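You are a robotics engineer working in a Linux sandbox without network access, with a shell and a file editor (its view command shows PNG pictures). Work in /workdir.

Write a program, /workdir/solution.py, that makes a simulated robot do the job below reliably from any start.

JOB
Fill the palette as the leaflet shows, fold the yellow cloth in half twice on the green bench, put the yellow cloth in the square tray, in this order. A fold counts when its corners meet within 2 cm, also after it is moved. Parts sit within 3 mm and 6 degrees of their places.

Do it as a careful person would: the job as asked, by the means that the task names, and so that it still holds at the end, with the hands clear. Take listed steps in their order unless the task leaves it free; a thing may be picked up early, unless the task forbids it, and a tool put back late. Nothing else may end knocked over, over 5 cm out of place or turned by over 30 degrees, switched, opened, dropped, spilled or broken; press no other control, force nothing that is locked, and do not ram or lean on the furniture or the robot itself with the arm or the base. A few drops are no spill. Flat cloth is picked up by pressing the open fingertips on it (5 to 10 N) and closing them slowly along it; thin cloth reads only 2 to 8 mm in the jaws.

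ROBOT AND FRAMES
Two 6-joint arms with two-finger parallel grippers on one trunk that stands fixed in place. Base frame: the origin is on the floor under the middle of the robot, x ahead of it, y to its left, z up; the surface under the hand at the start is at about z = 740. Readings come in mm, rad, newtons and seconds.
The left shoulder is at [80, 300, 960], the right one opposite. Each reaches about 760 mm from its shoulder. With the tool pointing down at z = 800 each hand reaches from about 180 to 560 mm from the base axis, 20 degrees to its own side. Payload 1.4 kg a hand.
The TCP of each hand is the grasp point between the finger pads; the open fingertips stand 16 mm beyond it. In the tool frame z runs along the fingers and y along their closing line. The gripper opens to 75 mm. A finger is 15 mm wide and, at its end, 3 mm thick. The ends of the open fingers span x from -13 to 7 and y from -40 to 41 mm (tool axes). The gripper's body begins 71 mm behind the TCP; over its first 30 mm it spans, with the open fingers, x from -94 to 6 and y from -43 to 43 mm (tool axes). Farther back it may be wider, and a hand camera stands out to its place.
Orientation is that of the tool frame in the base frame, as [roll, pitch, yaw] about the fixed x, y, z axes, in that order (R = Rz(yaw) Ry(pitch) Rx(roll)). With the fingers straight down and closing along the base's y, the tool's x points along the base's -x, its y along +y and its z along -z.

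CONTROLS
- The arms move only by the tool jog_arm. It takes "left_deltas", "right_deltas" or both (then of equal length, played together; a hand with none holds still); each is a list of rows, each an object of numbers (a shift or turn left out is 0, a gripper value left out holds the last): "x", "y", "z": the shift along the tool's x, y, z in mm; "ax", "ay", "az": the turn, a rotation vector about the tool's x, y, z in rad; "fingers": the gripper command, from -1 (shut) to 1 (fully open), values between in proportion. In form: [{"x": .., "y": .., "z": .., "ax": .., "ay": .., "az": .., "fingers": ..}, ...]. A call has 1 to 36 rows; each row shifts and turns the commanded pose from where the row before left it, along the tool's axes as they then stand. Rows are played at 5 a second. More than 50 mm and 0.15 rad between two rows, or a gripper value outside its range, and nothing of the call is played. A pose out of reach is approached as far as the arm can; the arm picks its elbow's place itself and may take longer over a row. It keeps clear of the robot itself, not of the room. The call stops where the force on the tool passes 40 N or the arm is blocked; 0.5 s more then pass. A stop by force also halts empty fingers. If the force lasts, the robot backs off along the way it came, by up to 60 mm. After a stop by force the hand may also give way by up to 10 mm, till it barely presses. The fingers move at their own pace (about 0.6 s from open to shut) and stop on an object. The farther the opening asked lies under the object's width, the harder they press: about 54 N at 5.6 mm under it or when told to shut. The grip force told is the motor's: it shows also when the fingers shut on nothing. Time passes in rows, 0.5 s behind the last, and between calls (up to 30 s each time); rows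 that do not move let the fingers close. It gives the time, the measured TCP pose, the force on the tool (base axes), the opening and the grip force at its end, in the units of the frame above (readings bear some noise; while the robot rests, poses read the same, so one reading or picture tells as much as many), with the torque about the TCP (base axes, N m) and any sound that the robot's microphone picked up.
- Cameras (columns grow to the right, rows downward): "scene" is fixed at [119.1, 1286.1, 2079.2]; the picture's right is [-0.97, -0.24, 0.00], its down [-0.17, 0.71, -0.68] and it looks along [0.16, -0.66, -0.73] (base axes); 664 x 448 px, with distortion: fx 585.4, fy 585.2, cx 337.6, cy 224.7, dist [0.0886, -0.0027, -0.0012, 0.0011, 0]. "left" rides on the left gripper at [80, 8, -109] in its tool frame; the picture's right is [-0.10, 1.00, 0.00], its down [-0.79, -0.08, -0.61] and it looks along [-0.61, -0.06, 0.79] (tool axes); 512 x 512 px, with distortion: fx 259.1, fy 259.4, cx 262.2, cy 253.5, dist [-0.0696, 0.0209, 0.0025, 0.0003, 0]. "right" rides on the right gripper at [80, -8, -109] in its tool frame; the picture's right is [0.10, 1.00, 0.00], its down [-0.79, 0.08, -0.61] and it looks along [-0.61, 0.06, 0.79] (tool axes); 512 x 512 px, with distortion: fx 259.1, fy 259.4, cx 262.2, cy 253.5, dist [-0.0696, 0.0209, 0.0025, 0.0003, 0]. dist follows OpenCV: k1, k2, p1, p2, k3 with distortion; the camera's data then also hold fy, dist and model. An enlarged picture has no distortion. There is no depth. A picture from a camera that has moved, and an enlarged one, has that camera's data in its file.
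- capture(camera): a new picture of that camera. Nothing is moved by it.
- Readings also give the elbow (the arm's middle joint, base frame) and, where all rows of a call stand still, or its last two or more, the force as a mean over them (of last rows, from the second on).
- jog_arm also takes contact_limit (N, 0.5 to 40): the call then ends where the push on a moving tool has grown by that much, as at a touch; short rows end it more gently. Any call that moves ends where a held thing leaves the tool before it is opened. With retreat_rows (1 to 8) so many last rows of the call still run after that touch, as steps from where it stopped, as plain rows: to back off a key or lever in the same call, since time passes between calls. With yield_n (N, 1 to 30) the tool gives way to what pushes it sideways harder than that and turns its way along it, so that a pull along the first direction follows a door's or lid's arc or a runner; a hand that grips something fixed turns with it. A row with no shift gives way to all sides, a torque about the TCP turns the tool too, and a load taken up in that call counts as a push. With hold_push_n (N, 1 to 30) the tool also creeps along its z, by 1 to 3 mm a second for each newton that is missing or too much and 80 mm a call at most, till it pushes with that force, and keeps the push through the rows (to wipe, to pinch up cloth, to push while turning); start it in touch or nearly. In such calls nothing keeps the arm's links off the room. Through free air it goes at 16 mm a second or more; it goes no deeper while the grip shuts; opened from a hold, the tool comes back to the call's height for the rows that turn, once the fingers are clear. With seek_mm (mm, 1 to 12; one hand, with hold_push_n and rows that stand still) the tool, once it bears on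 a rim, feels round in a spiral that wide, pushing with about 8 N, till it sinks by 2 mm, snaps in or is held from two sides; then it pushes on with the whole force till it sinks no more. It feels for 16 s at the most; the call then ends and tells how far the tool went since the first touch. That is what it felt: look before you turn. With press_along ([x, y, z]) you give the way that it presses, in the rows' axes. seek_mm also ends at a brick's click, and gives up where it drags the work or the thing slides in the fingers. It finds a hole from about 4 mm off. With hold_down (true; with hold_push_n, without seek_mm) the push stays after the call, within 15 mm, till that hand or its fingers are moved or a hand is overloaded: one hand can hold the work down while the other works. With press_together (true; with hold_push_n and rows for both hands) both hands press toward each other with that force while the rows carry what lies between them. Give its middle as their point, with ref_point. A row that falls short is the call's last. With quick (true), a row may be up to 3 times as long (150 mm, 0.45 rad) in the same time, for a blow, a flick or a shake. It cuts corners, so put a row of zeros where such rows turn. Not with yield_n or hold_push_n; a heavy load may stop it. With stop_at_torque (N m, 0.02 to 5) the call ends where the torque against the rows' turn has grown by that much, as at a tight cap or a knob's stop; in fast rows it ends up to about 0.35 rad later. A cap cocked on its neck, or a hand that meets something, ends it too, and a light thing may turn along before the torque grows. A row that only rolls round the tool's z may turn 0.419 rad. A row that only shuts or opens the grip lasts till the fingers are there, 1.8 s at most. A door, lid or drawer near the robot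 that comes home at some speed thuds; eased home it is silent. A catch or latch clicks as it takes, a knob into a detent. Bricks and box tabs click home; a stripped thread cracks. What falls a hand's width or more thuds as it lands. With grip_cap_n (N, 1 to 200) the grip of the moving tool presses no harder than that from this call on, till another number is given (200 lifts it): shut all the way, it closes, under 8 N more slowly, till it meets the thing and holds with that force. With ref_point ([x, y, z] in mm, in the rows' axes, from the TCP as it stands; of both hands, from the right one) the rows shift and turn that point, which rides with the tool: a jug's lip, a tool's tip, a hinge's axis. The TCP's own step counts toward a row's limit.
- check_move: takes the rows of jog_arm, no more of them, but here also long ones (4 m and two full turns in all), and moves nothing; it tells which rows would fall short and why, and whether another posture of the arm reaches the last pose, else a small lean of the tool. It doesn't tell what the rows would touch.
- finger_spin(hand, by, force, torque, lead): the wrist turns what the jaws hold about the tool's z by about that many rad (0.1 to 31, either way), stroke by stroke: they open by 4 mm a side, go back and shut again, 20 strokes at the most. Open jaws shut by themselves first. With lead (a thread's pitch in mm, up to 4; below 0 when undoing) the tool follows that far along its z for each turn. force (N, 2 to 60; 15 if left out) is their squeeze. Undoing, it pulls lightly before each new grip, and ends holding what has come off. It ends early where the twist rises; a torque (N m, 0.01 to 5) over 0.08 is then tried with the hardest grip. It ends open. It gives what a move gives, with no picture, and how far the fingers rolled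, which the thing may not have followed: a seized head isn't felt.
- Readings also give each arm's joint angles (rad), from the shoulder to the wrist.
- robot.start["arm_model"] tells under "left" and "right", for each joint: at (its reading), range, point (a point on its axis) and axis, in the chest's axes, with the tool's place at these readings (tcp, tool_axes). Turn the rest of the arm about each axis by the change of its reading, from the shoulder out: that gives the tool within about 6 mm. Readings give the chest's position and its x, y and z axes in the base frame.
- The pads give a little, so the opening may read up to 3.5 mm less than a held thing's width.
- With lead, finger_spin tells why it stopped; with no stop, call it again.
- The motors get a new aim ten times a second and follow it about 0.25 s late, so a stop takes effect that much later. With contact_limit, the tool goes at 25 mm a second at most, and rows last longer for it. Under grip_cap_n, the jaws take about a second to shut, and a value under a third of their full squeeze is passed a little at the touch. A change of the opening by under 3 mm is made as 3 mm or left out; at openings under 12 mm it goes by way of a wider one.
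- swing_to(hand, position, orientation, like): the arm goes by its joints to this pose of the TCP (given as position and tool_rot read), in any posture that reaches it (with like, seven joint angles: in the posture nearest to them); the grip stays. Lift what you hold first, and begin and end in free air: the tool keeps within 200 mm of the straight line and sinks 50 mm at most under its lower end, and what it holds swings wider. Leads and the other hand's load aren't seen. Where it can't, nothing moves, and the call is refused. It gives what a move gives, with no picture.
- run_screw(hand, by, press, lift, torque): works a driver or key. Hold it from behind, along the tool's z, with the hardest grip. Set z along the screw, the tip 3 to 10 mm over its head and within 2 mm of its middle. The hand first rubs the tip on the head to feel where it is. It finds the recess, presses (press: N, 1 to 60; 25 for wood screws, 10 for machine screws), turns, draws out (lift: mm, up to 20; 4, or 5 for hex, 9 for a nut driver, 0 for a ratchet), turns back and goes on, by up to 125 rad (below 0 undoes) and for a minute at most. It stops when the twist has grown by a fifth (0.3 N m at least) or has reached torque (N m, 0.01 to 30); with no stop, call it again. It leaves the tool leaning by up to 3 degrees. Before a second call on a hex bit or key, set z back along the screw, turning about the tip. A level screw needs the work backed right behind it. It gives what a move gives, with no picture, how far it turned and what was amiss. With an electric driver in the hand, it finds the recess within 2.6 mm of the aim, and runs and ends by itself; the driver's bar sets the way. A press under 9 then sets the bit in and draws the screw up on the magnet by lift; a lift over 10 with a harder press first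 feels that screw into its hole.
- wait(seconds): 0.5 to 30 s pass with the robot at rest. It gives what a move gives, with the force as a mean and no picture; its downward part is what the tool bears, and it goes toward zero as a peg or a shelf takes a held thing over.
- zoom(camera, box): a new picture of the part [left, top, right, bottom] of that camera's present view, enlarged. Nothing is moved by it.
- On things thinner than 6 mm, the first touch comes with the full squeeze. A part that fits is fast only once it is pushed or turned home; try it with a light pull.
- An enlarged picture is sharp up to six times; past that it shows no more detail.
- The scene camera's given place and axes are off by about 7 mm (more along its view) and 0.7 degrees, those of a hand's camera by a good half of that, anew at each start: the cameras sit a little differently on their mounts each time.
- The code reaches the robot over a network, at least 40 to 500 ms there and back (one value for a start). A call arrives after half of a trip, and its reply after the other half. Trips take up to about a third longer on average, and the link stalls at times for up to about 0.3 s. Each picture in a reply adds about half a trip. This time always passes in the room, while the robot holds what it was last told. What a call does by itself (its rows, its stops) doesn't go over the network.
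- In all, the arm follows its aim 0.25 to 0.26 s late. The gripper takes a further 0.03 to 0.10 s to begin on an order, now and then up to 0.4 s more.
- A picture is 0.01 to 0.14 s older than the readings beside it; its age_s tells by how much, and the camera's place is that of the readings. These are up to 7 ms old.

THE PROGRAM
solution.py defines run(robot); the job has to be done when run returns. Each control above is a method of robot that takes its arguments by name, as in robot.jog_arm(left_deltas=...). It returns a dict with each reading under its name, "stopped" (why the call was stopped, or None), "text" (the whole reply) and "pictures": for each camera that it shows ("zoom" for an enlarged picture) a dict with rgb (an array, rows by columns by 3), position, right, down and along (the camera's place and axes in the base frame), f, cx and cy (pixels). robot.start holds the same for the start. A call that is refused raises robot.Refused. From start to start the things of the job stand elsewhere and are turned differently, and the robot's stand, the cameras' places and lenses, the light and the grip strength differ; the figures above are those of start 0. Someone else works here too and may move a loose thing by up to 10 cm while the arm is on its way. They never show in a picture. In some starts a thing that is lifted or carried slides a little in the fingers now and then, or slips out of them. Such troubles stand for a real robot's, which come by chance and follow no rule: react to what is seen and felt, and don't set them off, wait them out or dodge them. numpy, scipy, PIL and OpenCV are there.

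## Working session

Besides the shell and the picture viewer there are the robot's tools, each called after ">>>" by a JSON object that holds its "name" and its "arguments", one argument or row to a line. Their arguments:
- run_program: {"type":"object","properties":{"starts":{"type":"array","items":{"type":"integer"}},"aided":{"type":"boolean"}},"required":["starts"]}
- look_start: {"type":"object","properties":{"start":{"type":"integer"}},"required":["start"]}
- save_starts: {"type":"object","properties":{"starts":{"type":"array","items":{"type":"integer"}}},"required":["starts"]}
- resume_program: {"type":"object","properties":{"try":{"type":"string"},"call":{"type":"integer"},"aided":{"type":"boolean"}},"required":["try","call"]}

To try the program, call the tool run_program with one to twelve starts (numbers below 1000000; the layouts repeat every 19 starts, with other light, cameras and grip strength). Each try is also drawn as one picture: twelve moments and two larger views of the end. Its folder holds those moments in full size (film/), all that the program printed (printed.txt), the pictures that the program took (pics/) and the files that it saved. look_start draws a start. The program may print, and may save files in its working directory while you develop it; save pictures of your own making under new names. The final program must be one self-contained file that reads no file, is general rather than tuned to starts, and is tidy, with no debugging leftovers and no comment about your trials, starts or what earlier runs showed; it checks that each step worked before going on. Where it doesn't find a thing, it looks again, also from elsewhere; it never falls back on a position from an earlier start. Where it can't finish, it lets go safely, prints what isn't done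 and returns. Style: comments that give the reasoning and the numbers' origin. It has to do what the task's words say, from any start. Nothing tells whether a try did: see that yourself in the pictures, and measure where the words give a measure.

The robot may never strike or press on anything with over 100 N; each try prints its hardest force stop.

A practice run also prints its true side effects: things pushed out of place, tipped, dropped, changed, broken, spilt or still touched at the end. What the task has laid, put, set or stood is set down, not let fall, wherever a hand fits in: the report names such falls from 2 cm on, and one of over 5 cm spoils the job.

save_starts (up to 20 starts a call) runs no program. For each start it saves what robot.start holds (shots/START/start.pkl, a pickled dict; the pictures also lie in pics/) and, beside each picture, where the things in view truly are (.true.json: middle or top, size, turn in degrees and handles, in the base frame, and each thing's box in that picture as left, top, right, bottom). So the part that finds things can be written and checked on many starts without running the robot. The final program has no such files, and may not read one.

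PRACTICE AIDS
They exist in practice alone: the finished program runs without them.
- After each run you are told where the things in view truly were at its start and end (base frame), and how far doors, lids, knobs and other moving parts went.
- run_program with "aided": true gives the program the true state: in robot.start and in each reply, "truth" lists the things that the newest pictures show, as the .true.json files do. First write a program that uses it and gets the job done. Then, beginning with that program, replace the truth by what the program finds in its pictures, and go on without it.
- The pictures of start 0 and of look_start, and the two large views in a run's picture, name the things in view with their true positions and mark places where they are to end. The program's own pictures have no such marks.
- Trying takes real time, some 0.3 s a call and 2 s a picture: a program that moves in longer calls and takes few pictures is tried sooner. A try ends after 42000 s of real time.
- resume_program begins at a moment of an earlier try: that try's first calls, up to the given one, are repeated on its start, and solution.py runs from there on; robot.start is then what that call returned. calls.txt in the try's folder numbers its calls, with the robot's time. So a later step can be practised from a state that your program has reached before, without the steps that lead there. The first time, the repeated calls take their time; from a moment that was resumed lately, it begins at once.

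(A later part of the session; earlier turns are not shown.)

>>> {"name": "run_program", "arguments": {
  "starts": [7,13,17,3,10,16,4,14,0,6,9,2],
  "aided": true
}}

```text
start 7: the program ran to its end; ended at 578 s after 318 calls; force stops 0; side effects: quay tray was pushed out of place; picture: runs/044_start7/film.png
truly, at the start (base frame, mm): china palette middle [255.0, 320.0, 748.0], turned -90.0 degrees; yellow paint pan middle [425.0, 325.0, 758.0], turned -51.0 degrees; orange paint pan middle [317.0, 171.0, 749.0], turned -30.0 degrees; red paint pan middle [441.0, 168.0, 749.0], turned -30.0 degrees; purple paint pan middle [347.0, 429.0, 758.0], turned 177.0 degrees; blue paint pan middle [531.0, 336.0, 749.0], turned 86.0 degrees; green paint pan middle [367.0, 355.0, 758.0], turned 16.0 degrees; brown paint pan middle [484.0, 436.0, 758.0], turned -150.0 degrees; black paint pan middle [384.0, 149.0, 749.0], turned -83.0 degrees; yellow cloth middle [395.0, 17.0, 760.0], its own corners [[338.0, 48.0, 741.0], [375.0, -58.0, 741.0], [427.0, -63.0, 742.0], [515.0, 122.0, 741.0]], 28% lying open; green bench top [550.0, 250.0, 740.0], turned -90.0 degrees; square tray top [301.0, -227.0, 745.0], turned -81.0 degrees; square tray middle [301.0, -227.0, 755.0], turned -81.0 degrees; pan board middle [413.0, 334.0, 744.0], turned -91.0 degrees
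truly, at the end (base frame, mm): china palette middle [255.0, 320.0, 748.0], turned -90.0 degrees; yellow paint pan middle [425.0, 325.0, 758.0], turned -51.0 degrees; orange paint pan middle [282.0, 377.0, 765.0], turned -91.0 degrees; red paint pan middle [280.0, 334.0, 765.0], turned -89.0 degrees; purple paint pan middle [347.0, 429.0, 758.0], turned 177.0 degrees; blue paint pan middle [531.0, 336.0, 749.0], turned 86.0 degrees; green paint pan middle [367.0, 355.0, 758.0], turned 16.0 degrees; brown paint pan middle [484.0, 436.0, 758.0], turned -150.0 degrees; black paint pan middle [282.0, 293.0, 765.0], turned -91.0 degrees; yellow cloth middle [362.0, 6.0, 743.0], its own corners [[268.0, 190.0, 741.0], [223.0, -101.0, 741.0], [466.0, -183.0, 745.0], [537.0, 118.0, 741.0]], 86% lying open; green bench top [550.0, 250.0, 740.0], turned -90.0 degrees; pan board middle [413.0, 334.0, 744.0], turned -91.0 degrees; square tray middle [359.0, -308.0, 755.0], turned -90.0 degrees
not flat
real 1467 578.2

start 13: the program ran to its end; ended at 466 s after 313 calls; force stops 0; side effects: quay tray was pushed out of place; picture: runs/044_start13/film.png
truly, at the start (base frame, mm): china palette middle [255.0, 420.0, 748.0], turned -90.0 degrees; yellow paint pan middle [546.0, 397.0, 749.0], turned -39.0 degrees; orange paint pan middle [370.0, 258.0, 749.0], turned -64.0 degrees; red paint pan middle [481.0, 353.0, 758.0], turned 84.0 degrees; purple paint pan middle [380.0, 524.0, 758.0], turned -90.0 degrees; blue paint pan middle [437.0, 274.0, 749.0], turned 174.0 degrees; green paint pan middle [389.0, 447.0, 758.0], turned 32.0 degrees; brown paint pan middle [450.0, 524.0, 758.0], turned -90.0 degrees; black paint pan middle [306.0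, 261.0, 749.0], turned 117.0 degrees; yellow cloth middle [414.0, 134.0, 762.0], its own corners [[350.0, 165.0, 741.0], [386.0, 59.0, 741.0], [440.0, 40.0, 741.0], [502.0, 245.0, 741.0]], 27% lying open; green bench top [550.0, 350.0, 740.0], turned -90.0 degrees; square tray top [283.0, -150.0, 745.0], turned -87.0 degrees; square tray middle [283.0, -150.0, 755.0], turned -87.0 degrees; pan board middle [415.0, 430.0, 744.0], turned -90.0 degrees
truly, at the end (base frame, mm): china palette middle [255.0, 420.0, 748.0], turned -90.0 degrees; yellow paint pan middle [546.0, 397.0, 749.0], turned -39.0 degrees; orange paint pan middle [370.0, 258.0, 749.0], turned -64.0 degrees; red paint pan middle [481.0, 353.0, 758.0], turned 84.0 degrees; purple paint pan middle [380.0, 524.0, 758.0], turned -90.0 degrees; blue paint pan middle [437.0, 274.0, 749.0], turned 174.0 degrees; green paint pan middle [389.0, 447.0, 758.0], turned 32.0 degrees; brown paint pan middle [450.0, 524.0, 758.0], turned -90.0 degrees; black paint pan middle [306.0, 261.0, 749.0], turned 117.0 degrees; yellow cloth middle [531.0, 58.0, 749.0], its own corners [[589.0, 185.0, 741.0], [536.0, 76.0, 741.0], [588.0, -126.0, 741.0], [553.0, 58.0, 741.0]], 36% lying open; green bench top [550.0, 350.0, 740.0], turned -90.0 degrees; square tray top [370.0, -286.0, 745.0], turned -91.0 degrees; palette leaflet middle [733.0, 390.0, 873.0], turned -86.0 degrees; square tray middle [370.0, -286.0, 755.0], turned -91.0 degrees; pan board middle [415.0, 430.0, 744.0], turned -90.0 degrees
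not flat
real 1304 466.5

start 17: the program ran to its end; ended at 335 s after 256 calls; force stops 0; side effects: quay tray was pushed out of place; quay cloth is still touched; picture: runs/044_start17/film.png
truly, at the start (base frame, mm): china palette middle [309.0, 359.0, 748.0], turned -91.0 degrees; yellow paint pan middle [580.0, 375.0, 749.0], turned -27.0 degrees; orange paint pan middle [412.0, 269.0, 758.0], turned -54.0 degrees; red paint pan middle [497.0, 315.0, 758.0], turned 63.0 degrees; purple paint pan middle [452.0, 475.0, 758.0], turned -3.0 degrees; blue paint pan middle [514.0, 245.0, 754.0], turned -35.0 degrees; green paint pan middle [430.0, 411.0, 758.0], turned 0.0 degrees; brown paint pan middle [518.0, 493.0, 758.0], turned 167.0 degrees; black paint pan middle [412.0, 319.0, 758.0], turned -81.0 degrees; yellow cloth middle [447.0, 95.0, 759.0], its own corners [[380.0, 107.0, 741.0], [446.0, 21.0, 741.0], [498.0, 16.0, 741.0], [501.0, 206.0, 755.0]], 24% lying open; green bench top [600.0, 300.0, 740.0], turned -90.0 degrees; square tray top [351.0, -249.0, 745.0], turned -79.0 degrees; pan board middle [465.0, 380.0, 744.0], turned -90.0 degrees; square tray middle [351.0, -249.0, 755.0], turned -79.0 degrees; palette leaflet middle [754.0, 392.0, 873.0], turned -83.0 degrees
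truly, at the end (base frame, mm): china palette middle [309.0, 359.0, 748.0], turned -91.0 degrees; yellow paint pan middle [580.0, 375.0, 749.0], turned -27.0 degrees; orange paint pan middle [412.0, 269.0, 758.0], turned -54.0 degrees; red paint pan middle [497.0, 315.0, 758.0], turned 63.0 degrees; purple paint pan middle [452.0, 475.0, 758.0], turned -3.0 degrees; blue paint pan middle [514.0, 245.0, 754.0], turned -35.0 degrees; green paint pan middle [430.0, 411.0, 758.0], turned 0.0 degrees; brown paint pan middle [518.0, 493.0, 758.0], turned 167.0 degrees; black paint pan middle [412.0, 319.0, 758.0], turned -81.0 degrees; yellow cloth middle [372.0, -11.0, 750.0], its own corners [[308.0, 135.0, 743.0], [291.0, 139.0, 742.0], [306.0, -170.0, 758.0], [321.0, -158.0, 772.0]], 46% lying open; green bench top [600.0, 300.0, 740.0], turned -90.0 degrees; square tray top [370.0, -309.0, 745.0], turned -90.0 degrees; square tray middle [370.0, -309.0, 755.0], turned -90.0 degrees
rounds 4 fold1 [12, 18] call 235 857
EXC Disturbed("the cloth isn't where it was") [('main', 2484), ('fold_again', 2263), ('scoop', 2223), ('sight_rim', 2215), ('meet', 2210)]
real 923 334.9

start 3: the program ran to its end; ended at 381 s after 270 calls; force stops 0; side effects: quay tray was pushed out of place; quay cloth is still touched; picture: runs/044_start3/film.png
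truly, at the start (base frame, mm): china palette middle [309.0, 355.0, 748.0], turned -91.0 degrees; yellow paint pan middle [500.0, 411.0, 758.0], turned -90.0 degrees; orange paint pan middle [378.0, 204.0, 749.0], turned 113.0 degrees; red paint pan middle [500.0, 348.0, 758.0], turned 0.0 degrees; purple paint pan middle [437.0, 459.0, 758.0], turned -100.0 degrees; blue paint pan middle [539.0, 290.0, 757.0], turned 59.0 degrees; green paint pan middle [430.0, 411.0, 758.0], turned 0.0 degrees; brown paint pan middle [524.0, 524.0, 753.0], turned -38.0 degrees; black paint pan middle [412.0, 355.0, 758.0], turned -69.0 degrees; yellow cloth middle [451.0, 120.0, 758.0], its own corners [[390.0, 145.0, 741.0], [445.0, 54.0, 741.0], [492.0, 32.0, 741.0], [565.0, 212.0, 741.0]], 25% lying open; green bench top [600.0, 300.0, 740.0], turned -90.0 degrees; square tray top [329.0, -214.0, 745.0], turned -93.0 degrees; pan board middle [465.0, 380.0, 744.0], turned -90.0 degrees; square tray middle [329.0, -214.0, 755.0], turned -93.0 degrees
truly, at the end (base frame, mm): china palette middle [309.0, 355.0, 748.0], turned -91.0 degrees; yellow paint pan middle [500.0, 411.0, 758.0], turned -90.0 degrees; orange paint pan middle [334.0, 417.0, 765.0], turned 92.0 degrees; red paint pan middle [500.0, 348.0, 758.0], turned 0.0 degrees; purple paint pan middle [437.0, 459.0, 758.0], turned -100.0 degrees; blue paint pan middle [539.0, 290.0, 757.0], turned 59.0 degrees; green paint pan middle [430.0, 411.0, 758.0], turned 0.0 degrees; brown paint pan middle [524.0, 524.0, 753.0], turned -38.0 degrees; black paint pan middle [412.0, 355.0, 758.0], turned -69.0 degrees; yellow cloth middle [389.0, 41.0, 741.0], its own corners [[537.0, 206.0, 741.0], [550.0, -108.0, 741.0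], [236.0, -120.0, 741.0], [236.0, 178.0, 753.0]], 99% lying open; green bench top [600.0, 300.0, 740.0], turned -90.0 degrees; square tray top [367.0, -309.0, 745.0], turned -90.0 degrees; square tray middle [367.0, -309.0, 755.0], turned -90.0 degrees; pan board middle [465.0, 380.0, 744.0], turned -90.0 degrees
rounds 2 fold1 [17, 27] call 165 583
EXC Disturbed('the hand fell short') [('main', 2477), ('spread_and_fold', 2468), ('put_down', 1964), ('let_go', 1951), ('move_both', 308)]
real 1016 380.9

start 10: the program ran to its end; ended at 461 s after 369 calls; force stops 0; side effects: quay tray was pushed out of place; quay cloth is still touched; picture: runs/044_start10/film.png
truly, at the start (base frame, mm): china palette middle [360.0, 318.0, 748.0], turned -90.0 degrees; yellow paint pan middle [613.0, 333.0, 753.0], turned -176.0 degrees; orange paint pan middle [447.0, 168.0, 749.0], turned -30.0 degrees; red paint pan middle [640.0, 296.0, 749.0], turned 178.0 degrees; purple paint pan middle [573.0, 380.0, 758.0], turned 86.0 degrees; blue paint pan middle [591.0, 165.0, 749.0], turned -60.0 degrees; green paint pan middle [516.0, 146.0, 749.0], turned 19.0 degrees; brown paint pan middle [479.0, 460.0, 755.0], turned 32.0 degrees; black paint pan middle [474.0, 332.0, 758.0], turned -102.0 degrees; yellow cloth middle [508.0, -8.0, 766.0], its own corners [[425.0, -3.0, 741.0], [488.0, -82.0, 741.0], [539.0, -84.0, 741.0], [587.0, 113.0, 741.0]], 24% lying open; green bench top [650.0, 250.0, 740.0], turned -90.0 degrees; square tray top [422.0, -273.0, 745.0], turned -86.0 degrees; square tray middle [422.0, -273.0, 755.0], turned -86.0 degrees
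truly, at the end (base frame, mm): china palette middle [360.0, 318.0, 748.0], turned -90.0 degrees; yellow paint pan middle [613.0, 333.0, 753.0], turned -176.0 degrees; orange paint pan middle [387.0, 378.0, 765.0], turned -91.0 degrees; red paint pan middle [640.0, 296.0, 749.0], turned 178.0 degrees; purple paint pan middle [573.0, 380.0, 758.0], turned 86.0 degrees; blue paint pan middle [393.0, 331.0, 765.0], turned -107.0 degrees; green paint pan middle [388.0, 291.0, 765.0], turned 95.0 degrees; brown paint pan middle [479.0, 460.0, 755.0], turned 32.0 degrees; black paint pan middle [474.0, 332.0, 758.0], turned -102.0 degrees; yellow cloth middle [379.0, 36.0, 748.0], its own corners [[314.0, 190.0, 741.0], [334.0, -120.0, 741.0], [291.0, -103.0, 775.0], [325.0, 184.0, 751.0]], 46% lying open; green bench top [650.0, 250.0, 740.0], turned -90.0 degrees; square tray middle [382.0, -305.0, 755.0], turned -91.0 degrees; pan board middle [515.0, 330.0, 744.0], turned -90.0 degrees
rounds 2 fold1 [20, 25] call 208 566
rounds 3 fold1 [15, 17] call 335 1064
EXC Disturbed("the jaws don't catch the cloth") [('main', 2484), ('fold_again', 2263), ('scoop', 2241)]
real 1177 460.7

start 16: the program ran to its end; ended at 649 s after 390 calls; force stops 0; side effects: quay tray was pushed out of place; picture: runs/044_start16/film.png
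truly, at the start (base frame, mm): china palette middle [355.0, 309.0, 748.0], turned -91.0 degrees; yellow paint pan middle [643.0, 360.0, 749.0], turned 142.0 degrees; orange paint pan middle [454.0, 265.0, 758.0], turned -107.0 degrees; red paint pan middle [525.0, 361.0, 758.0], turned -42.0 degrees; purple paint pan middle [473.0, 458.0, 758.0], turned -123.0 degrees; blue paint pan middle [543.0, 240.0, 758.0], turned -95.0 degrees; green paint pan middle [520.0, 179.0, 749.0], turned 113.0 degrees; brown paint pan middle [563.0, 464.0, 755.0], turned 175.0 degrees; black paint pan middle [448.0, 165.0, 749.0], turned 49.0 degrees; yellow cloth middle [425.0, -11.0, 760.0], its own corners [[358.0, 8.0, 741.0], [421.0, -82.0, 741.0], [465.0, -92.0, 741.0], [516.0, 102.0, 744.0]], 23% lying open; green bench top [650.0, 250.0, 740.0], turned -90.0 degrees; square tray top [412.0, -235.0, 745.0], turned -93.0 degrees; pan board middle [516.0, 337.0, 744.0], turned -95.0 degrees; square tray middle [412.0, -235.0, 755.0], turned -93.0 degrees
truly, at the end (base frame, mm): china palette middle [355.0, 309.0, 748.0], turned -91.0 degrees; yellow paint pan middle [643.0, 360.0, 749.0], turned 142.0 degrees; orange paint pan middle [454.0, 265.0, 758.0], turned -107.0 degrees; red paint pan middle [525.0, 361.0, 758.0], turned -42.0 degrees; purple paint pan middle [473.0, 458.0, 758.0], turned -123.0 degrees; blue paint pan middle [543.0, 240.0, 758.0], turned -95.0 degrees; green paint pan middle [382.0, 367.0, 765.0], turned 90.0 degrees; brown paint pan middle [563.0, 464.0, 755.0], turned 175.0 degrees; black paint pan middle [380.0, 323.0, 765.0], turned 89.0 degrees; yellow cloth middle [363.0, 98.0, 748.0], its own corners [[282.0, 159.0, 741.0], [288.0,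 162.0, 743.0], [412.0, 95.0, 743.0], [297.0, 152.0, 759.0]], 25% lying open; green bench top [650.0, 250.0, 740.0], turned -90.0 degrees; square tray top [375.0, -308.0, 745.0], turned -90.0 degrees; pan board middle [516.0, 337.0, 744.0], turned -95.0 degrees; square tray middle [375.0, -308.0, 755.0], turned -90.0 degrees
rounds 4 fold1 [7, 12] call 312 1353
fold2 145 True call 390 1647
real 1647 647.8

start 4: the program ran to its end; ended at 233 s after 176 calls; force stops 0; side effects: quay tray was pushed out of place; picture: runs/044_start4/film.png
truly, at the start (base frame, mm): china palette middle [256.0, 243.0, 748.0], turned -97.0 degrees; yellow paint pan middle [438.0, 207.0, 758.0], turned -149.0 degrees; orange paint pan middle [380.0, 185.0, 758.0], turned -90.0 degrees; red paint pan middle [449.0, 107.0, 749.0], turned -100.0 degrees; purple paint pan middle [349.0, 408.0, 756.0], turned 135.0 degrees; blue paint pan middle [530.0, 308.0, 749.0], turned -5.0 degrees; green paint pan middle [380.0, 311.0, 758.0], turned 0.0 degrees; brown paint pan middle [406.0, 375.0, 758.0], turned 38.0 degrees; black paint pan middle [384.0, 113.0, 749.0], turned -75.0 degrees; yellow cloth middle [333.0, -68.0, 763.0], its own corners [[260.0, -47.0, 741.0], [304.0, -156.0, 741.0], [362.0, -157.0, 741.0], [400.0, 37.0, 742.0]], 24% lying open; green bench top [550.0, 200.0, 740.0], turned -90.0 degrees; square tray top [307.0, -304.0, 745.0], turned -88.0 degrees; pan board middle [415.0, 280.0, 744.0], turned -90.0 degrees; square tray middle [307.0, -304.0, 755.0], turned -88.0 degrees
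truly, at the end (base frame, mm): china palette middle [256.0, 243.0, 748.0], turned -97.0 degrees; yellow paint pan middle [438.0, 207.0, 758.0], turned -149.0 degrees; orange paint pan middle [380.0, 185.0, 758.0], turned -90.0 degrees; red paint pan middle [293.0, 301.0, 765.0], turned -90.0 degrees; purple paint pan middle [349.0, 408.0, 756.0], turned 135.0 degrees; blue paint pan middle [530.0, 308.0, 749.0], turned -5.0 degrees; green paint pan middle [380.0, 311.0, 758.0], turned 0.0 degrees; brown paint pan middle [406.0, 375.0, 758.0], turned 38.0 degrees; black paint pan middle [283.0, 257.0, 765.0], turned -90.0 degrees; yellow cloth middle [371.0, -33.0, 743.0], its own corners [[313.0, 110.0, 750.0], [315.0, -181.0, 747.0], [306.0, -196.0, 741.0], [312.0, 97.0, 741.0]], 50% lying open; green bench top [550.0, 200.0, 740.0], turned -90.0 degrees; square tray top [364.0, -368.0, 745.0], turned -91.0 degrees; square tray middle [364.0, -368.0, 755.0], turned -91.0 degrees
rounds 2 fold1 [16, 18] call 174 599
EXC Disturbed("the cloth's rim is out of reach") [('main', 2484), ('fold_again', 2257), ('plough', 2182), ('ploughing', 2175)]
real 603 232.5

start 14: the program ran to its end; ended at 408 s after 305 calls; force stops 0; side effects: quay tray was pushed out of place; quay cloth is still touched; picture: runs/044_start14/film.png
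truly, at the start (base frame, mm): china palette middle [305.0, 358.0, 748.0], turned -90.0 degrees; yellow paint pan middle [477.0, 335.0, 758.0], turned -20.0 degrees; orange paint pan middle [409.0, 321.0, 758.0], turned -132.0 degrees; red paint pan middle [595.0, 449.0, 749.0], turned -150.0 degrees; purple paint pan middle [403.0, 521.0, 758.0], turned -8.0 degrees; blue paint pan middle [503.0, 401.0, 758.0], turned 39.0 degrees; green paint pan middle [436.0, 452.0, 758.0], turned -143.0 degrees; brown paint pan middle [500.0, 524.0, 758.0], turned -90.0 degrees; black paint pan middle [434.0, 251.0, 749.0], turned -42.0 degrees; yellow cloth middle [472.0, 133.0, 760.0], its own corners [[409.0, 143.0, 741.0], [489.0, 73.0, 741.0], [540.0, 74.0, 741.0], [497.0, 280.0, 742.0]], 28% lying open; green bench top [600.0, 350.0, 740.0], turned -90.0 degrees; square tray top [352.0, -205.0, 745.0], turned -82.0 degrees; pan board middle [465.0, 430.0, 744.0], turned -90.0 degrees; square tray middle [352.0, -205.0, 755.0], turned -82.0 degrees
truly, at the end (base frame, mm): china palette middle [305.0, 358.0, 748.0], turned -90.0 degrees; yellow paint pan middle [477.0, 335.0, 758.0], turned -20.0 degrees; orange paint pan middle [409.0, 321.0, 758.0], turned -132.0 degrees; red paint pan middle [595.0, 449.0, 749.0], turned -150.0 degrees; purple paint pan middle [403.0, 521.0, 758.0], turned -8.0 degrees; blue paint pan middle [503.0, 401.0, 758.0], turned 39.0 degrees; green paint pan middle [436.0, 452.0, 758.0], turned -143.0 degrees; brown paint pan middle [500.0, 524.0, 758.0], turned -90.0 degrees; black paint pan middle [434.0, 251.0, 749.0], turned -42.0 degrees; yellow cloth middle [360.0, 47.0, 751.0], its own corners [[289.0, 199.0, 744.0], [330.0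, -102.0, 741.0], [320.0, -100.0, 741.0], [294.0, 201.0, 755.0]], 45% lying open; green bench top [600.0, 350.0, 740.0], turned -90.0 degrees; square tray top [367.0, -284.0, 745.0], turned -90.0 degrees; square tray middle [367.0, -284.0, 755.0], turned -90.0 degrees
rounds 2 fold1 [7, 23] call 169 597
rounds 3 fold1 [5, 12] call 285 1017
EXC Disturbed("the cloth isn't where it was") [('main', 2484), ('fold_again', 2263), ('scoop', 2223), ('sight_rim', 2215), ('meet', 2210)]
real 1084 407.4

start 0: the program ran to its end; ended at 407 s after 316 calls; force stops 0; side effects: quay tray was pushed out of place; quay cloth is still touched; picture: runs/044_start0/film.png
truly, at the start (base frame, mm): china palette middle [254.0, 324.0, 748.0], turned -87.0 degrees; yellow paint pan middle [501.0, 333.0, 749.0], turned 176.0 degrees; orange paint pan middle [309.0, 170.0, 749.0], turned 100.0 degrees; red paint pan middle [450.0, 298.0, 758.0], turned 0.0 degrees; purple paint pan middle [443.0, 368.0, 758.0], turned 105.0 degrees; blue paint pan middle [463.0, 200.0, 755.0], turned -171.0 degrees; green paint pan middle [395.0, 299.0, 758.0], turned 86.0 degrees; brown paint pan middle [467.0, 443.0, 758.0], turned 19.0 degrees; black paint pan middle [366.0, 158.0, 749.0], turned -22.0 degrees; yellow cloth middle [393.0, 13.0, 759.0], its own corners [[321.0, 6.0, 741.0], [405.0, -57.0, 741.0], [456.0, -59.0, 741.0], [457.0, 156.0, 741.0]], 27% lying open; green bench top [550.0, 250.0, 740.0], turned -90.0 degrees; square tray top [305.0, -291.0, 745.0], turned -82.0 degrees; pan board middle [415.0, 330.0, 744.0], turned -90.0 degrees; square tray middle [305.0, -291.0, 755.0], turned -82.0 degrees
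truly, at the end (base frame, mm): china palette middle [254.0, 324.0, 748.0], turned -87.0 degrees; yellow paint pan middle [501.0, 333.0, 749.0], turned 176.0 degrees; orange paint pan middle [275.0, 383.0, 765.0], turned 90.0 degrees; red paint pan middle [450.0, 298.0, 758.0], turned 0.0 degrees; purple paint pan middle [443.0, 368.0, 758.0], turned 105.0 degrees; blue paint pan middle [277.0, 343.0, 765.0], turned -93.0 degrees; green paint pan middle [395.0, 299.0, 758.0], turned 86.0 degrees; brown paint pan middle [467.0, 443.0, 758.0], turned 19.0 degrees; black paint pan middle [283.0, 301.0, 765.0], turned 94.0 degrees; yellow cloth middle [385.0, 38.0, 742.0], its own corners [[541.0, 188.0, 744.0], [535.0, -124.0, 749.0], [225.0, -108.0, 741.0], [241.0, 188.0, 757.0]], 97% lying open; green bench top [550.0, 250.0, 740.0], turned -90.0 degrees; square tray top [366.0, -310.0, 745.0], turned -90.0 degrees; pan board middle [415.0, 330.0, 744.0], turned -90.0 degrees; square tray middle [366.0, -310.0, 755.0], turned -90.0 degrees
rounds 2 fold1 [12, 22] call 181 514
EXC Disturbed('the hand fell short') [('main', 2477), ('spread_and_fold', 2468), ('put_down', 1964), ('let_go', 1951), ('move_both', 308)]
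real 1031 407.1

start 6: the program ran to its end; ended at 266 s after 195 calls; force stops 0; side effects: quay tray was pushed out of place; quay tray is still touched; quay cloth is still touched; picture: runs/044_start6/film.png
truly, at the start (base frame, mm): china palette middle [308.0, 319.0, 748.0], turned -83.0 degrees; yellow paint pan middle [583.0, 380.0, 749.0], turned 164.0 degrees; orange paint pan middle [419.0, 216.0, 749.0], turned -5.0 degrees; red paint pan middle [509.0, 373.0, 758.0], turned 118.0 degrees; purple paint pan middle [517.0, 426.0, 758.0], turned -71.0 degrees; blue paint pan middle [560.0, 216.0, 749.0], turned -49.0 degrees; green paint pan middle [430.0, 411.0, 758.0], turned 0.0 degrees; brown paint pan middle [503.0, 499.0, 758.0], turned 125.0 degrees; black paint pan middle [433.0, 314.0, 758.0], turned 170.0 degrees; yellow cloth middle [404.0, 81.0, 760.0], its own corners [[336.0, 107.0, 741.0], [390.0, 15.0, 741.0], [444.0, -7.0, 741.0], [530.0, 174.0, 741.0]], 25% lying open; green bench top [600.0, 300.0, 740.0], turned -90.0 degrees; square tray top [339.0, -134.0, 745.0], turned -94.0 degrees; square tray middle [339.0, -134.0, 755.0], turned -94.0 degrees; pan board middle [465.0, 380.0, 744.0], turned -90.0 degrees
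truly, at the end (base frame, mm): china palette middle [308.0, 319.0, 748.0], turned -83.0 degrees; yellow paint pan middle [583.0, 380.0, 749.0], turned 164.0 degrees; orange paint pan middle [419.0, 216.0, 749.0], turned -5.0 degrees; red paint pan middle [509.0, 373.0, 758.0], turned 118.0 degrees; purple paint pan middle [517.0, 426.0, 758.0], turned -71.0 degrees; blue paint pan middle [560.0, 216.0, 749.0], turned -49.0 degrees; green paint pan middle [430.0, 411.0, 758.0], turned 0.0 degrees; brown paint pan middle [503.0, 499.0, 758.0], turned 125.0 degrees; black paint pan middle [433.0, 314.0, 758.0], turned 170.0 degrees; yellow cloth middle [363.0, 0.0, 747.0], its own corners [[290.0, 147.0, 745.0], [367.0, -44.0, 749.0], [290.0, -162.0, 742.0], [282.0, 150.0, 741.0]], 50% lying open; green bench top [600.0, 300.0, 740.0], turned -90.0 degrees; square tray top [332.0, -299.0, 745.0], turned -88.0 degrees; square tray middle [332.0, -299.0, 755.0], turned -88.0 degrees
rounds 2 fold1 [11, 13] call 161 558
EXC Disturbed("the jaws don't catch the cloth") [('main', 2484), ('fold_again', 2263), ('scoop', 2241)]
real 713 265.6

start 9: the program ran to its end; ended at 273 s after 207 calls; force stops 0; side effects: quay cloth is still touched; picture: runs/044_start9/film.png
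truly, at the start (base frame, mm): china palette middle [354.0, 339.0, 748.0], turned -90.0 degrees; yellow paint pan middle [645.0, 393.0, 749.0], turned -19.0 degrees; orange paint pan middle [433.0, 200.0, 749.0], turned -57.0 degrees; red paint pan middle [541.0, 381.0, 758.0], turned -19.0 degrees; purple paint pan middle [480.0, 474.0, 758.0], turned -90.0 degrees; blue paint pan middle [550.0, 285.0, 758.0], turned -90.0 degrees; green paint pan middle [502.0, 204.0, 749.0], turned -137.0 degrees; brown paint pan middle [569.0, 480.0, 758.0], turned -53.0 degrees; black paint pan middle [480.0, 348.0, 758.0], turned -90.0 degrees; yellow cloth middle [432.0, 95.0, 759.0], its own corners [[364.0, 108.0, 741.0], [425.0, 18.0, 741.0], [474.0, 13.0, 741.0], [548.0, 186.0, 743.0]], 24% lying open; green bench top [650.0, 300.0, 740.0], turned -90.0 degrees; square tray top [395.0, -236.0, 745.0], turned -99.0 degrees; pan board middle [515.0, 380.0, 744.0], turned -90.0 degrees; square tray middle [395.0, -236.0, 755.0], turned -99.0 degrees
truly, at the end (base frame, mm): china palette middle [354.0, 339.0, 748.0], turned -90.0 degrees; yellow paint pan middle [645.0, 393.0, 749.0], turned -19.0 degrees; orange paint pan middle [379.0, 397.0, 765.0], turned -90.0 degrees; red paint pan middle [541.0, 381.0, 758.0], turned -19.0 degrees; purple paint pan middle [480.0, 474.0, 758.0], turned -90.0 degrees; blue paint pan middle [550.0, 285.0, 758.0], turned -90.0 degrees; green paint pan middle [377.0, 356.0, 765.0], turned -93.0 degrees; brown paint pan middle [569.0, 480.0, 758.0], turned -53.0 degrees; black paint pan middle [480.0, 348.0, 758.0], turned -90.0 degrees; yellow cloth middle [362.0, 13.0, 749.0], its own corners [[301.0, 161.0, 747.0], [322.0, -114.0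, 744.0], [289.0, -110.0, 741.0], [285.0, 161.0, 741.0]], 44% lying open; green bench top [650.0, 300.0, 740.0], turned -90.0 degrees; square tray top [379.0, -233.0, 745.0], turned -97.0 degrees; square tray middle [379.0, -233.0, 755.0], turned -97.0 degrees
rounds 2 fold1 [17, 18] call 172 564
EXC Disturbed("the jaws don't catch the cloth") [('main', 2484), ('fold_again', 2263), ('scoop', 2241)]
real 718 272.3

start 2: the program ran to its end; ended at 516 s after 376 calls; force stops 0; side effects: quay tray was pushed out of place; picture: runs/044_start2/film.png
truly, at the start (base frame, mm): china palette middle [308.0, 375.0, 748.0], turned -95.0 degrees; yellow paint pan middle [577.0, 383.0, 749.0], turned 132.0 degrees; orange paint pan middle [397.0, 215.0, 749.0], turned -163.0 degrees; red paint pan middle [500.0, 348.0, 758.0], turned 0.0 degrees; purple paint pan middle [479.0, 419.0, 758.0], turned -91.0 degrees; blue paint pan middle [472.0, 226.0, 749.0], turned -121.0 degrees; green paint pan middle [441.0, 356.0, 758.0], turned 65.0 degrees; brown paint pan middle [548.0, 498.0, 754.0], turned 169.0 degrees; black paint pan middle [314.0, 205.0, 749.0], turned 27.0 degrees; yellow cloth middle [431.0, 45.0, 760.0], its own corners [[369.0, 46.0, 741.0], [443.0, -25.0, 741.0], [477.0, -25.0, 741.0], [461.0, 190.0, 741.0]], 28% lying open; green bench top [600.0, 300.0, 740.0], turned -90.0 degrees; square tray top [325.0, -214.0, 745.0], turned -85.0 degrees; square tray middle [325.0, -214.0, 755.0], turned -85.0 degrees; pan board middle [465.0, 380.0, 744.0], turned -90.0 degrees
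truly, at the end (base frame, mm): china palette middle [308.0, 375.0, 748.0], turned -95.0 degrees; yellow paint pan middle [577.0, 383.0, 749.0], turned 132.0 degrees; red paint pan middle [500.0, 348.0, 758.0], turned 0.0 degrees; purple paint pan middle [479.0, 419.0, 758.0], turned -91.0 degrees; blue paint pan middle [472.0, 226.0, 749.0], turned -121.0 degrees; green paint pan middle [441.0, 356.0, 758.0], turned 65.0 degrees; brown paint pan middle [548.0, 498.0, 754.0], turned 169.0 degrees; black paint pan middle [333.0, 388.0, 765.0], turned 89.0 degrees; yellow cloth middle [364.0, 93.0, 749.0], its own corners [[290.0, 170.0, 741.0], [296.0, 156.0, 760.0], [361.0, 114.0, 743.0], [300.0, 176.0, 758.0]], 26% lying open; green bench top [600.0, 300.0, 740.0], turned -90.0 degrees; square tray top [360.0, -310.0, 745.0], turned -90.0 degrees; pan board middle [465.0, 380.0, 744.0], turned -90.0 degrees; square tray middle [360.0, -310.0, 755.0], turned -90.0 degrees; palette leaflet middle [785.0, 270.0, 873.0], turned -69.0 degrees
rounds 2 fold1 [18, 21] call 179 624
rounds 3 fold1 [9, 26] call 306 1121
fold2 90 True call 376 1309
real 1309 515.4
```

```bash
cd /workdir; for s in 7 13 17 3 10 16 4 14 0 6 9 2; do echo "== $s"; grep -h -e TAKE -e TROUBLE -e " area" -e half -e guess -e "bad hem" -e FOLD1 -e "  pinch" -e "call [0-9]* jog" runs/044_start$s/notes.txt | sed 's/np.float64//g; s/array//g; s/  pinch \(.\)[a-z]* slid \(\[[^]]*\]\) w \([0-9.]*\) \([0-9.]*\).*/    \1 \2 w \4/' | cut -c1-170; done | head -330
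```

```text
== 7
  area 0.29 True [145.9 253.7 145.9 253.7] call 62 log 16 t 99.9
TAKE [('left', True, 1.5, 3, 6), ('right', False, 0.9, 2, 13)]
    r [5.8 6.  0.9] w 2.2
    l [ 5.1 -2.1  2.5] w 2.0
  half 125 154 [21, 29]
  area 0.92 True [310. 314. 310. 314.] call 105 log 22 t 172.8
TAKE [('left', True, 1.0, 0, 3)]
    l [10.6 -2.1  2.5] w 2.2
   guess [316.3  22.  740. ] [(([296.2,  77.7, 741.5]), (0.3))] log 23
TAKE [('right', True, 1.0, 1, 4)]
    r [17.  24.3  5.3] w 2.0
  half 115 117 [27, 54]
  area 0.59 True [304.2 256.1 304.2 256.1] call 151 log 30 t 266.2
TAKE [('left', True, 1.0, 0, 36)]
    l [-0.  -2.3  4.1] w 2.2
   guess [303.7  18.  740. ] [(([260.9,  29.1, 741.5]), (1.7))] log 31
TAKE [('right', True, 1.0, 1, 112)]
    r [ 4.6 13.3  4.1] w 2.8
  half 124 124 [27, 39]
  area 0.60 True [301.5 260.1 301.5 260.1] call 214 log 40 t 384.8
TAKE [('left', True, 1.0, 0, 44)]
  call 224 jog_arm stopped in row 9 (left hand): the held thing left the tool; the commanded pose is now the measured one [('stopped in row 9 (left hand)', 'the held thin
    l [11.1 -2.1  3.4] w 3.0
TAKE [('left', True, 1.1, 3, 17), ('right', False, 1.3, 2, 9)]
    r [ 0.1  0.7 -0.2] w 2.5
    l [ 4.7 -1.   2. ] w 2.5
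  half 138 154 [24, 14]
  area 0.94 True [308.9 316.6 308.9 316.6] call 269 log 47 t 486.3
TAKE [('left', True, 1.0, 0, 3), ('right', True, 1.0, 1, 6)]
    l [10.9 -0.7  4. ] w 2.2
    r [12.5  5.2  1.7] w 0.0
    r [15.9  3.1  1.9] w 0.0
    r [13.3  6.4  2.1] w 3.0
  half 130 129 [28, 28]
== 13
  area 0.27 True [247.2 164.6 247.2 164.6] call 51 log 16 t 55.1
TAKE [('left', True, 1.5, 3, 5), ('right', False, 1.5, 2, 5)]
    r [5.6 6.4 0.2] w 2.4
    l [ 3.7 -0.3  0.2] w 2.2
  half 126 154 [21, 27]
  area 0.75 True [295.9 290.6 295.9 290.6] call 94 log 22 t 114.6
TAKE [('left', True, 1.0, 0, 3)]
    l [11.2 -0.5  0.4] w 2.6
   guess [341.   44.3 740. ] [(([311.8,  49.9, 741.5]), (1.8))] log 23
TAKE [('right', True, 1.0, 1, 80)]
    r [2.4 6.9 2.3] w 2.2
  half 128 128 [25, 32]
  area 0.84 True [321.3 306.7 321.3 306.7] call 168 log 36 t 228.8
TAKE [('left', True, 1.0, 0, 13)]
    l [8.  0.  1.1] w 2.4
   guess [263.4  47.8 740. ] [] log 37
TROUBLE no second corner comes out of the cloth [('spread', 2065), ('take_near_edge', 2057), ('peel', 2036)]
  area 0.35 True [215.7 236.6 215.7 236.6] call 200 log 43 t 298.3
TAKE [('left', True, 1.3, 0, 45), ('right', True, 1.5, 2, 4)]
    l [ 1.1 -0.8  0.8] w 2.4
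    r [20.5 19.   0.6] w 1.8
  half 117 118 [26, 52]
  area 0.36 True [280.7 167.9 280.7 167.9] call 244 log 49 t 360.2
TAKE [('left', False, 0.5, 3, 45), ('right', False, 1.1, 2, 16)]
    l [12.6  2.5  0.4] w 0.0
    l [18.3 -0.9 -0.2] w 0.2
    l [16.6  1.2  0. ] w 2.2
    r [ 5.7 -0.8 -1.4] w 0.0
    r [ 5.5 -1.2 -1. ] w 1.8
  half 150 154 [3, 10]
== 17
  area 0.24 True [158.9 228.8 158.9 228.8] call 51 log 16 t 51.1
TAKE [('left', False, 0.7, 3, 19), ('right', False, 1.5, 2, 4)]
    l [0.4 0.6 1.3] w 3.4
    r [ 4.8  3.4 -0.4] w 1.8
  half 110 154 [12, 17]
  area 0.60 True [210.4 312.2 210.4 312.2] call 91 log 22 t 107.5
TAKE [('right', True, 1.0, 1, 4)]
    r [8.6 1.  1.4] w 2.4
   guess [335.2   4.  740. ] [(([278.9, -79.2, 741.5]), (0.1))] log 23
TROUBLE no second corner comes out of the cloth [('spread', 2065), ('take_near_edge', 2057), ('peel', 2036)]
  area 0.33 True [183.9 241.8 183.9 241.8] call 123 log 29 t 167.1
TAKE [('left', True, 1.5, 3, 7), ('right', False, 0.6, 2, 12)]
    r [-0.5  5.2  1. ] w 2.2
    l [ 1.2 -3.4  5.5] w 2.0
  half 150 154 [16, 28]
  area 0.83 True [328.2 264.2 328.2 264.2] call 165 log 35 t 231.8
TAKE [('left', True, 1.0, 0, 2), ('right', True, 1.0, 3, 5)]
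    l [16.1 -2.   2.1] w 2.2
    r [10.   3.3  1.7] w 2.0
  half 129 130 [25, 29]
  area 0.53 True [322.4 161.9 322.4 161.9] call 235 log 53 t 307.7
FOLD1 L1 [282, 161, 742] 2-1 [18, -2, 1] | L4 [285, -146, 745] 3-4 [10, 3, 5] d [18, 12] top 767.0 log 53
== 3
  area 0.26 True [165.8 238.8 165.8 238.8] call 53 log 16 t 64.4
TAKE [('left', False, 0.4, 3, 10), ('right', False, 1.5, 2, 6)]
    l [ 2.6 -0.4  0.4] w 2.3
    r [4.3 3.3 1.4] w 2.7
  half 119 154 [12, 17]
  area 0.74 True [288.6 325.6 288.6 325.6] call 93 log 22 t 132.1
TAKE [('left', True, 1.0, 0, 4), ('right', True, 1.0, 1, 3)]
    l [ 1.4 -0.8  5. ] w 2.3
    r [3.8 0.1 0.9] w 1.9
  half 130 132 [26, 24]
  area 0.50 True [318.7 157.4 318.7 157.4] call 165 log 40 t 216.1
FOLD1 L1 [287, 175, 741] 2-1 [6, -15, 5] | L4 [291, -137, 741] 3-4 [24, 6, 11] d [17, 27] top 772.0 log 40
TAKE [('left', False, 0.0, 3, 3), ('right', False, 0.0, 2, 5)]
    l [-3.1  4.7  8.3] w 1.9
  call 183 jog_arm stopped in row 9 (right hand): the held thing left the tool; the commanded pose is now the measured one [('stopped in row 9 (right hand)', 'the held th
    r [3.1 1.4 2.6] w 2.3
  half 147 154 [25, 31]
  area 0.79 True [322.1 249.9 322.1 249.9] call 206 log 46 t 279.1
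TAKE [('left', True, 1.0, 3, 3), ('right', True, 1.0, 2, 2)]
    l [12.2 -1.9  3.2] w 8.0
    r [12.4  0.8  0.4] w 2.3
  half 130 131 [28, 25]
  area 1.04 True [318.2 319.2 318.2 319.2] call 255 log 56 t 352.2
TAKE [('left', True, 1.0, 3, 2), ('right', True, 1.0, 2, 2)]
    l [7.8 0.2 3.4] w 1.9
  call 268 jog_arm None [('right hand out of reach, approached as far as the arm can', 'row 2 (row 2: the arm would meet the other arm; short by 3.0 mm and 0.0 rad)')]
TROUBLE the hand fell short [('spread', 2065), ('take_near_edge', 2051), ('take', 1946), ('catch', 1923), ('pinch', 940), ('move', 311), ('move_both', 308)]
  call 270 jog_arm None [('left hand out of reach, approached as far as the arm can', 'row 1 (row 1: the arm would meet the other arm; short by 13.0 mm and 0.0 rad)')]
== 10
  area 0.25 True [258.3 140.6 258.3 140.6] call 90 log 22 t 113.3
TAKE [('left', True, 1.5, 3, 3), ('right', False, 0.8, 2, 12)]
    r [ 8.5  3.7 -3.6] w 2.2
    l [ 21.8 -11.7   5.1] w 2.0
  half 124 154 [18, 49]
  area 0.90 True [301.8 321.  301.8 321. ] call 137 log 28 t 174.2
TAKE [('left', True, 1.0, 0, 2), ('right', True, 1.0, 1, 4)]
    l [10.7  0.6  2.7] w 2.4
    r [ 9.5  2.9 -0.1] w 2.2
  half 132 131 [25, 27]
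  area 0.51 True [319.8 158.5 319.8 158.5] call 208 log 46 t 253.1
FOLD1 L1 [301, 173, 757] 2-1 [13, 8, -13] | L4 [267, -130, 743] 3-4 [25, -1, 1] d [20, 25] top 760.0 log 46
TAKE [('left', False, 0.0, 0, 18), ('right', False, 0.0, 2, 4)]
    l [1.8 1.5 3.7] w 2.0
    r [4.  2.6 0.8] w 0.0
  call 237 jog_arm stopped in row 11 (right hand): the held thing left the tool; the commanded pose is now the measured one [('stopped in row 11 (right hand)', 'the held 
    r [3.  0.7 0.2] w 2.2
  half 138 154 [28, 31]
  area 0.79 True [324.9 241.3 324.9 241.3] call 260 log 53 t 333.4
TAKE [('left', True, 1.0, 3, 20), ('right', True, 1.0, 2, 5)]
  call 269 jog_arm stopped in row 8 (left hand): the held thing left the tool; the commanded pose is now the measured one [('stopped in row 8 (left hand)', 'the held thin
    l [2.4 1.1 2.9] w 2.2
    r [13.4  0.6 -1.8] w 2.2
  half 132 132 [24, 26]
  area 0.52 True [329.7 163.6 329.7 163.6] call 335 log 71 t 416.9
FOLD1 L1 [304, 216, 741] 2-1 [12, -7, 10] | L4 [284, -98, 741] 3-4 [-8, 13, 0] d [17, 15] top 757.0 log 71
== 16
  area 0.24 True [153.4 235.4 153.4 235.4] call 85 log 22 t 124.9
TAKE [('left', False, 0.6, 3, 7), ('right', False, 1.2, 2, 5)]
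    l [ 2.  -1.3  5.7] w 4.1
    r [ 2.6  2.3 -0.1] w 1.8
  half 110 154 [14, 16]
  area 0.71 True [250.1 312.2 250.1 312.2] call 127 log 28 t 203.8
TAKE [('left', True, 1.0, 0, 2)]
    l [ 7.8 -0.   3.7] w 2.6
   guess [353.4  50.2 740. ] [(([414. ,  18.8, 741.5]), (0.1))] log 29
TAKE [('right', True, 1.0, 2, 4)]
    r [11.9  8.6 -0.4] w 2.3
  half 133 132 [26, 24]
  area 0.46 True [325.3 207.3 325.3 207.3] call 199 log 42 t 338.8
TAKE [('left', True, 1.3, 0, 1), ('right', True, 1.5, 3, 10)]
  call 205 jog_arm None [('left hand out of reach, approached as far as the arm can', "row 1 (row 1: the arm would meet the robot's body; short by 3.0 mm and 0.0 rad)")]
  call 206 jog_arm None [('left hand out of reach, approached as far as the arm can', "row 1 (row 1: the arm would meet the robot's body; short by 0.0 mm and 0.0 rad)")]
    l [ 5.3 -7.   4.4] w 2.5
    r [3.1 5.  1.6] w 2.0
  half 125 129 [29, 26]
  area 1.05 True [319.  319.1 319.  319.1] call 241 log 48 t 416.5
TAKE [('left', True, 1.0, 1, 6), ('right', True, 1.0, 2, 3)]
    l [ 8.3 -1.1  3.5] w 2.0
    r [9.8 2.5 0.9] w 2.5
  half 130 130 [27, 27]
  area 0.54 True [321.6 162.1 321.6 162.1] call 312 log 66 t 530.6
FOLD1 L1 [278, 184, 743] 2-1 [6, 2, 3] | L4 [289, -126, 741] 3-4 [7, 3, 9] d [7, 12] top 761.0 log 66
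  area 0.25 True [150.3 167.1 150.3 167.1] call 390 log 83 t 647.8
== 4
  area 0.24 True [163.9 243.9 163.9 243.9] call 58 log 16 t 72.1
TAKE [('left', True, 1.3, 3, 5), ('right', False, 1.5, 2, 3)]
    r [ 3.9  2.  -1.3] w 1.8
    l [ 0.1 -7.1  4.6] w 2.8
  half 104 154 [16, 27]
  area 0.76 True [268. 322. 268. 322.] call 98 log 22 t 128.5
TAKE [('left', True, 1.0, 0, 2)]
    l [10.4 -6.5  4.5] w 2.5
   guess [338.8 -31.6 740. ] [(([260.1,  16. , 741.5]), (0.2)), (([282.5,   2.5, 741.5]), (3.5)), (([306.3, -10.9, 741.5]), (6.9))] log 23
TAKE [('right', True, 1.0, 1, 2)]
    r [14.8 18.4  0.1] w 2.2
  half 120 120 [25, 48]
  area 0.52 True [322.3 161.5 322.3 161.5] call 174 log 42 t 227.1
FOLD1 L1 [312, 97, 741] 2-1 [1, 13, 9] | L4 [306, -196, 741] 3-4 [9, 15, 6] d [16, 18] top 764.0 log 42
== 14
  area 0.28 True [252.2 153.4 252.2 153.4] call 50 log 16 t 56.0
TAKE [('left', True, 1.5, 3, 6), ('right', False, 1.4, 2, 6)]
    r [22.5 18.2 -2.7] w 1.9
    l [ 1.3 -1.8  1.5] w 3.0
  half 132 154 [29, 27]
  area 1.01 True [317.8 317.8 317.8 317.8] call 98 log 22 t 132.9
TAKE [('left', True, 1.0, 0, 8), ('right', True, 1.0, 1, 4)]
    l [ 9.7 -0.   2.7] w 1.9
    r [10.   3.7  2.2] w 2.7
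  half 130 130 [25, 29]
  area 0.52 True [323.2 164.7 323.2 164.7] call 169 log 40 t 228.0
FOLD1 L1 [269, 174, 755] 2-1 [-20, -9, 8] | L4 [280, -129, 743] 3-4 [6, 2, 2] d [23, 7] top 763.0 log 40
TAKE [('left', False, 0.0, 3, 25), ('right', False, 0.0, 2, 13)]
    l [-1.1  1.3  4.2] w 1.9
    r [5.3 2.2 2.3] w 1.9
  half 140 154 [29, 32]
  area 0.87 True [318.2 270.5 318.2 270.5] call 210 log 46 t 287.2
TAKE [('left', True, 1.0, 3, 12), ('right', True, 1.0, 2, 2)]
  call 221 jog_arm stopped in row 10 (left hand): the held thing left the tool; the commanded pose is now the measured one [('stopped in row 10 (left hand)', 'the held th
    l [13.5 -2.1  2.6] w 1.9
    r [10.9  4.1  0.4] w 2.3
  half 128 129 [27, 29]
  area 0.52 True [323.3 161.2 323.3 161.2] call 285 log 64 t 379.2
FOLD1 L1 [283, 211, 744] 2-1 [5, 2, 11] | L4 [284, -99, 741] 3-4 [3, 3, 3] d [12, 5] top 759.0 log 64
== 0
  area 0.29 True [257.3 148.4 257.3 148.4] call 66 log 16 t 81.4
TAKE [('left', True, 1.5, 3, 2), ('right', False, 1.1, 2, 14)]
  call 75 jog_arm stopped in row 10 (right hand): the held thing left the tool; the commanded pose is now the measured one [('stopped in row 10 (right hand)', 'the held t
    r [ 3.5  2.  -0.9] w 1.8
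    l [ 8.  -4.9  3.5] w 1.8
  half 149 154 [15, 34]
  area 1.01 True [311.  318.3 311.  318.3] call 111 log 22 t 143.3
TAKE [('left', True, 1.0, 0, 2), ('right', True, 1.0, 1, 4)]
    l [ 9.2 -0.1  2.7] w 2.8
    r [10.4  1.7 -0.6] w 2.4
  half 133 131 [26, 26]
  area 0.51 True [320. 158. 320. 158.] call 181 log 40 t 217.1
FOLD1 L1 [282, 175, 753] 2-1 [19, -2, -10] | L4 [283, -137, 741] 3-4 [8, 8, 3] d [22, 12] top 758.0 log 40
TAKE [('left', False, 0.0, 3, 14), ('right', False, 0.0, 2, 6)]
    l [-3.5  1.7  3.5] w 2.1
    r [0.8 0.3 0.8] w 2.4
  half 138 154 [28, 30]
  area 0.78 True [324. 240. 324. 240.] call 221 log 46 t 267.5
TAKE [('left', True, 1.0, 3, 13), ('right', True, 1.0, 2, 4)]
    l [ 7.6 -0.2  1.8] w 7.0
    r [12.2  2.6 -0.5] w 2.4
  half 131 131 [25, 28]
  area 1.04 True [315.  320.4 315.  320.4] call 271 log 56 t 341.3
TAKE [('left', True, 1.0, 3, 12), ('right', True, 1.0, 2, 5)]
    l [8.5 0.6 2.9] w 2.4
  call 285 jog_arm None [('right hand out of reach, approached as far as the arm can', 'row 2 (row 2: the arm would meet the other arm; short by 16.0 mm and 0.0 rad)')]
TROUBLE the hand fell short [('spread', 2065), ('take_near_edge', 2051), ('take', 1946), ('catch', 1923), ('pinch', 940), ('move', 311), ('move_both', 308)]
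  area 1.02 True [316.9 317.6 316.9 317.6] call 299 log 62 t 379.9
TAKE [('left', True, 1.0, 3, 11), ('right', True, 1.0, 2, 3)]
    l [7.6 0.8 2.9] w 2.4
  call 314 jog_arm None [('right hand out of reach, approached as far as the arm can', 'row 2 (row 2: the arm would meet the other arm; short by 10.0 mm and 0.0 rad)')]
TROUBLE the hand fell short [('spread', 2065), ('take_near_edge', 2051), ('take', 1946), ('catch', 1923), ('pinch', 940), ('move', 311), ('move_both', 308)]
  call 316 jog_arm None [('left hand out of reach, approached as far as the arm can', 'row 1 (row 1: the arm would meet the other arm; short by 10.0 mm and 0.0 rad)')]
== 6
  area 0.27 True [158.4 257.8 158.4 257.8] call 49 log 16 t 59.4
TAKE [('left', True, 1.5, 3, 7), ('right', False, 1.3, 2, 10)]
    r [ 4.8  4.9 -1.7] w 1.8
    l [ 0.8 -1.9  2.7] w 1.8
  half 133 154 [19, 27]
  area 0.96 True [310.4 325.1 310.4 325.1] call 90 log 22 t 123.1
TAKE [('left', True, 1.0, 0, 4), ('right', True, 1.0, 1, 1)]
    l [10.2  0.   2.4] w 2.2
    r [ 4.6  0.4 -0.4] w 2.2
  half 132 132 [26, 25]
  area 0.52 True [322.4 159.6 322.4 159.6] call 161 log 40 t 216.3
FOLD1 L1 [275, 161, 741] 2-1 [11, -2, 2] | L4 [285, -149, 741] 3-4 [12, -1, 6] d [11, 13] top 759.0 log 40
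== 9
  area 0.25 True [163.5 225.9 163.5 225.9] call 57 log 16 t 69.8
TAKE [('left', True, 1.4, 3, 6), ('right', False, 1.3, 2, 9)]
    r [2.8 3.1 2.7] w 2.2
    l [ 7.9 -3.2  4.6] w 1.9
  half 138 154 [17, 30]
  area 1.03 True [314.3 321.8 314.3 321.8] call 103 log 22 t 137.3
TAKE [('left', True, 1.0, 0, 3), ('right', True, 1.0, 1, 1)]
    l [11.3 -0.9  3.4] w 2.5
    r [7.9 3.4 1.6] w 2.5
  half 130 130 [26, 28]
  area 0.52 True [322.2 159.2 322.2 159.2] call 172 log 40 t 226.9
FOLD1 L1 [279, 176, 741] 2-1 [16, 2, 5] | L4 [278, -135, 741] 3-4 [17, 5, 4] d [17, 18] top 760.0 log 40
  call 204 jog_arm stopped in row 4 (right hand): the held thing left the tool; the commanded pose is now the measured one [('stopped in row 4 (right hand)', 'the held th
== 2
  area 0.28 True [246.2 148.3 246.2 148.3] call 64 log 16 t 84.0
TAKE [('left', True, 1.5, 3, 4), ('right', False, 1.1, 2, 5)]
    r [ 4.1  3.7 -0.9] w 1.5
    l [ 0.6 -3.2  2.9] w 2.5
  half 136 154 [17, 27]
  area 1.02 True [314.2 317.5 314.2 317.5] call 109 log 22 t 157.2
TAKE [('left', True, 1.0, 0, 2), ('right', True, 1.0, 1, 2)]
    l [12.5 -0.5  3.1] w 2.3
    r [8.6 2.1 1.8] w 2.3
  half 131 131 [25, 27]
  area 0.53 True [322.8 159.5 322.8 159.5] call 179 log 40 t 247.0
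FOLD1 L1 [280, 178, 758] 2-1 [12, 5, -13] | L4 [270, -127, 749] 3-4 [20, 2, -5] d [18, 21] top 761.0 log 40
TAKE [('left', False, 0.0, 0, 18), ('right', False, 0.0, 2, 10)]
  call 188 jog_arm stopped in row 6 (left hand): the held thing left the tool; the commanded pose is now the measured one [('stopped in row 6 (left hand)', 'the held thin
    l [-0.7  1.9  4.2] w 0.0
    l [ 1.2 -0.2  3.9] w 1.9
    r [5.3 2.9 2.7] w 2.1
  half 140 154 [30, 33]
  area 0.80 True [324.4 252.1 324.4 252.1] call 232 log 47 t 327.9
TAKE [('left', True, 1.0, 3, 15), ('right', True, 1.0, 2, 7)]
    l [12.9 -1.6  2.8] w 2.3
    r [13.8  5.1  0.2] w 2.3
  half 129 129 [27, 29]
  area 0.52 True [326. 158. 326. 158.] call 306 log 65 t 421.9
FOLD1 L1 [281, 193, 741] 2-1 [8, -1, 25] | L4 [279, -118, 741] 3-4 [4, 8, 2] d [26, 9] top 766.0 log 65
  area 0.27 True [164. 160. 164. 160.] call 376 log 82 t 515.4
```

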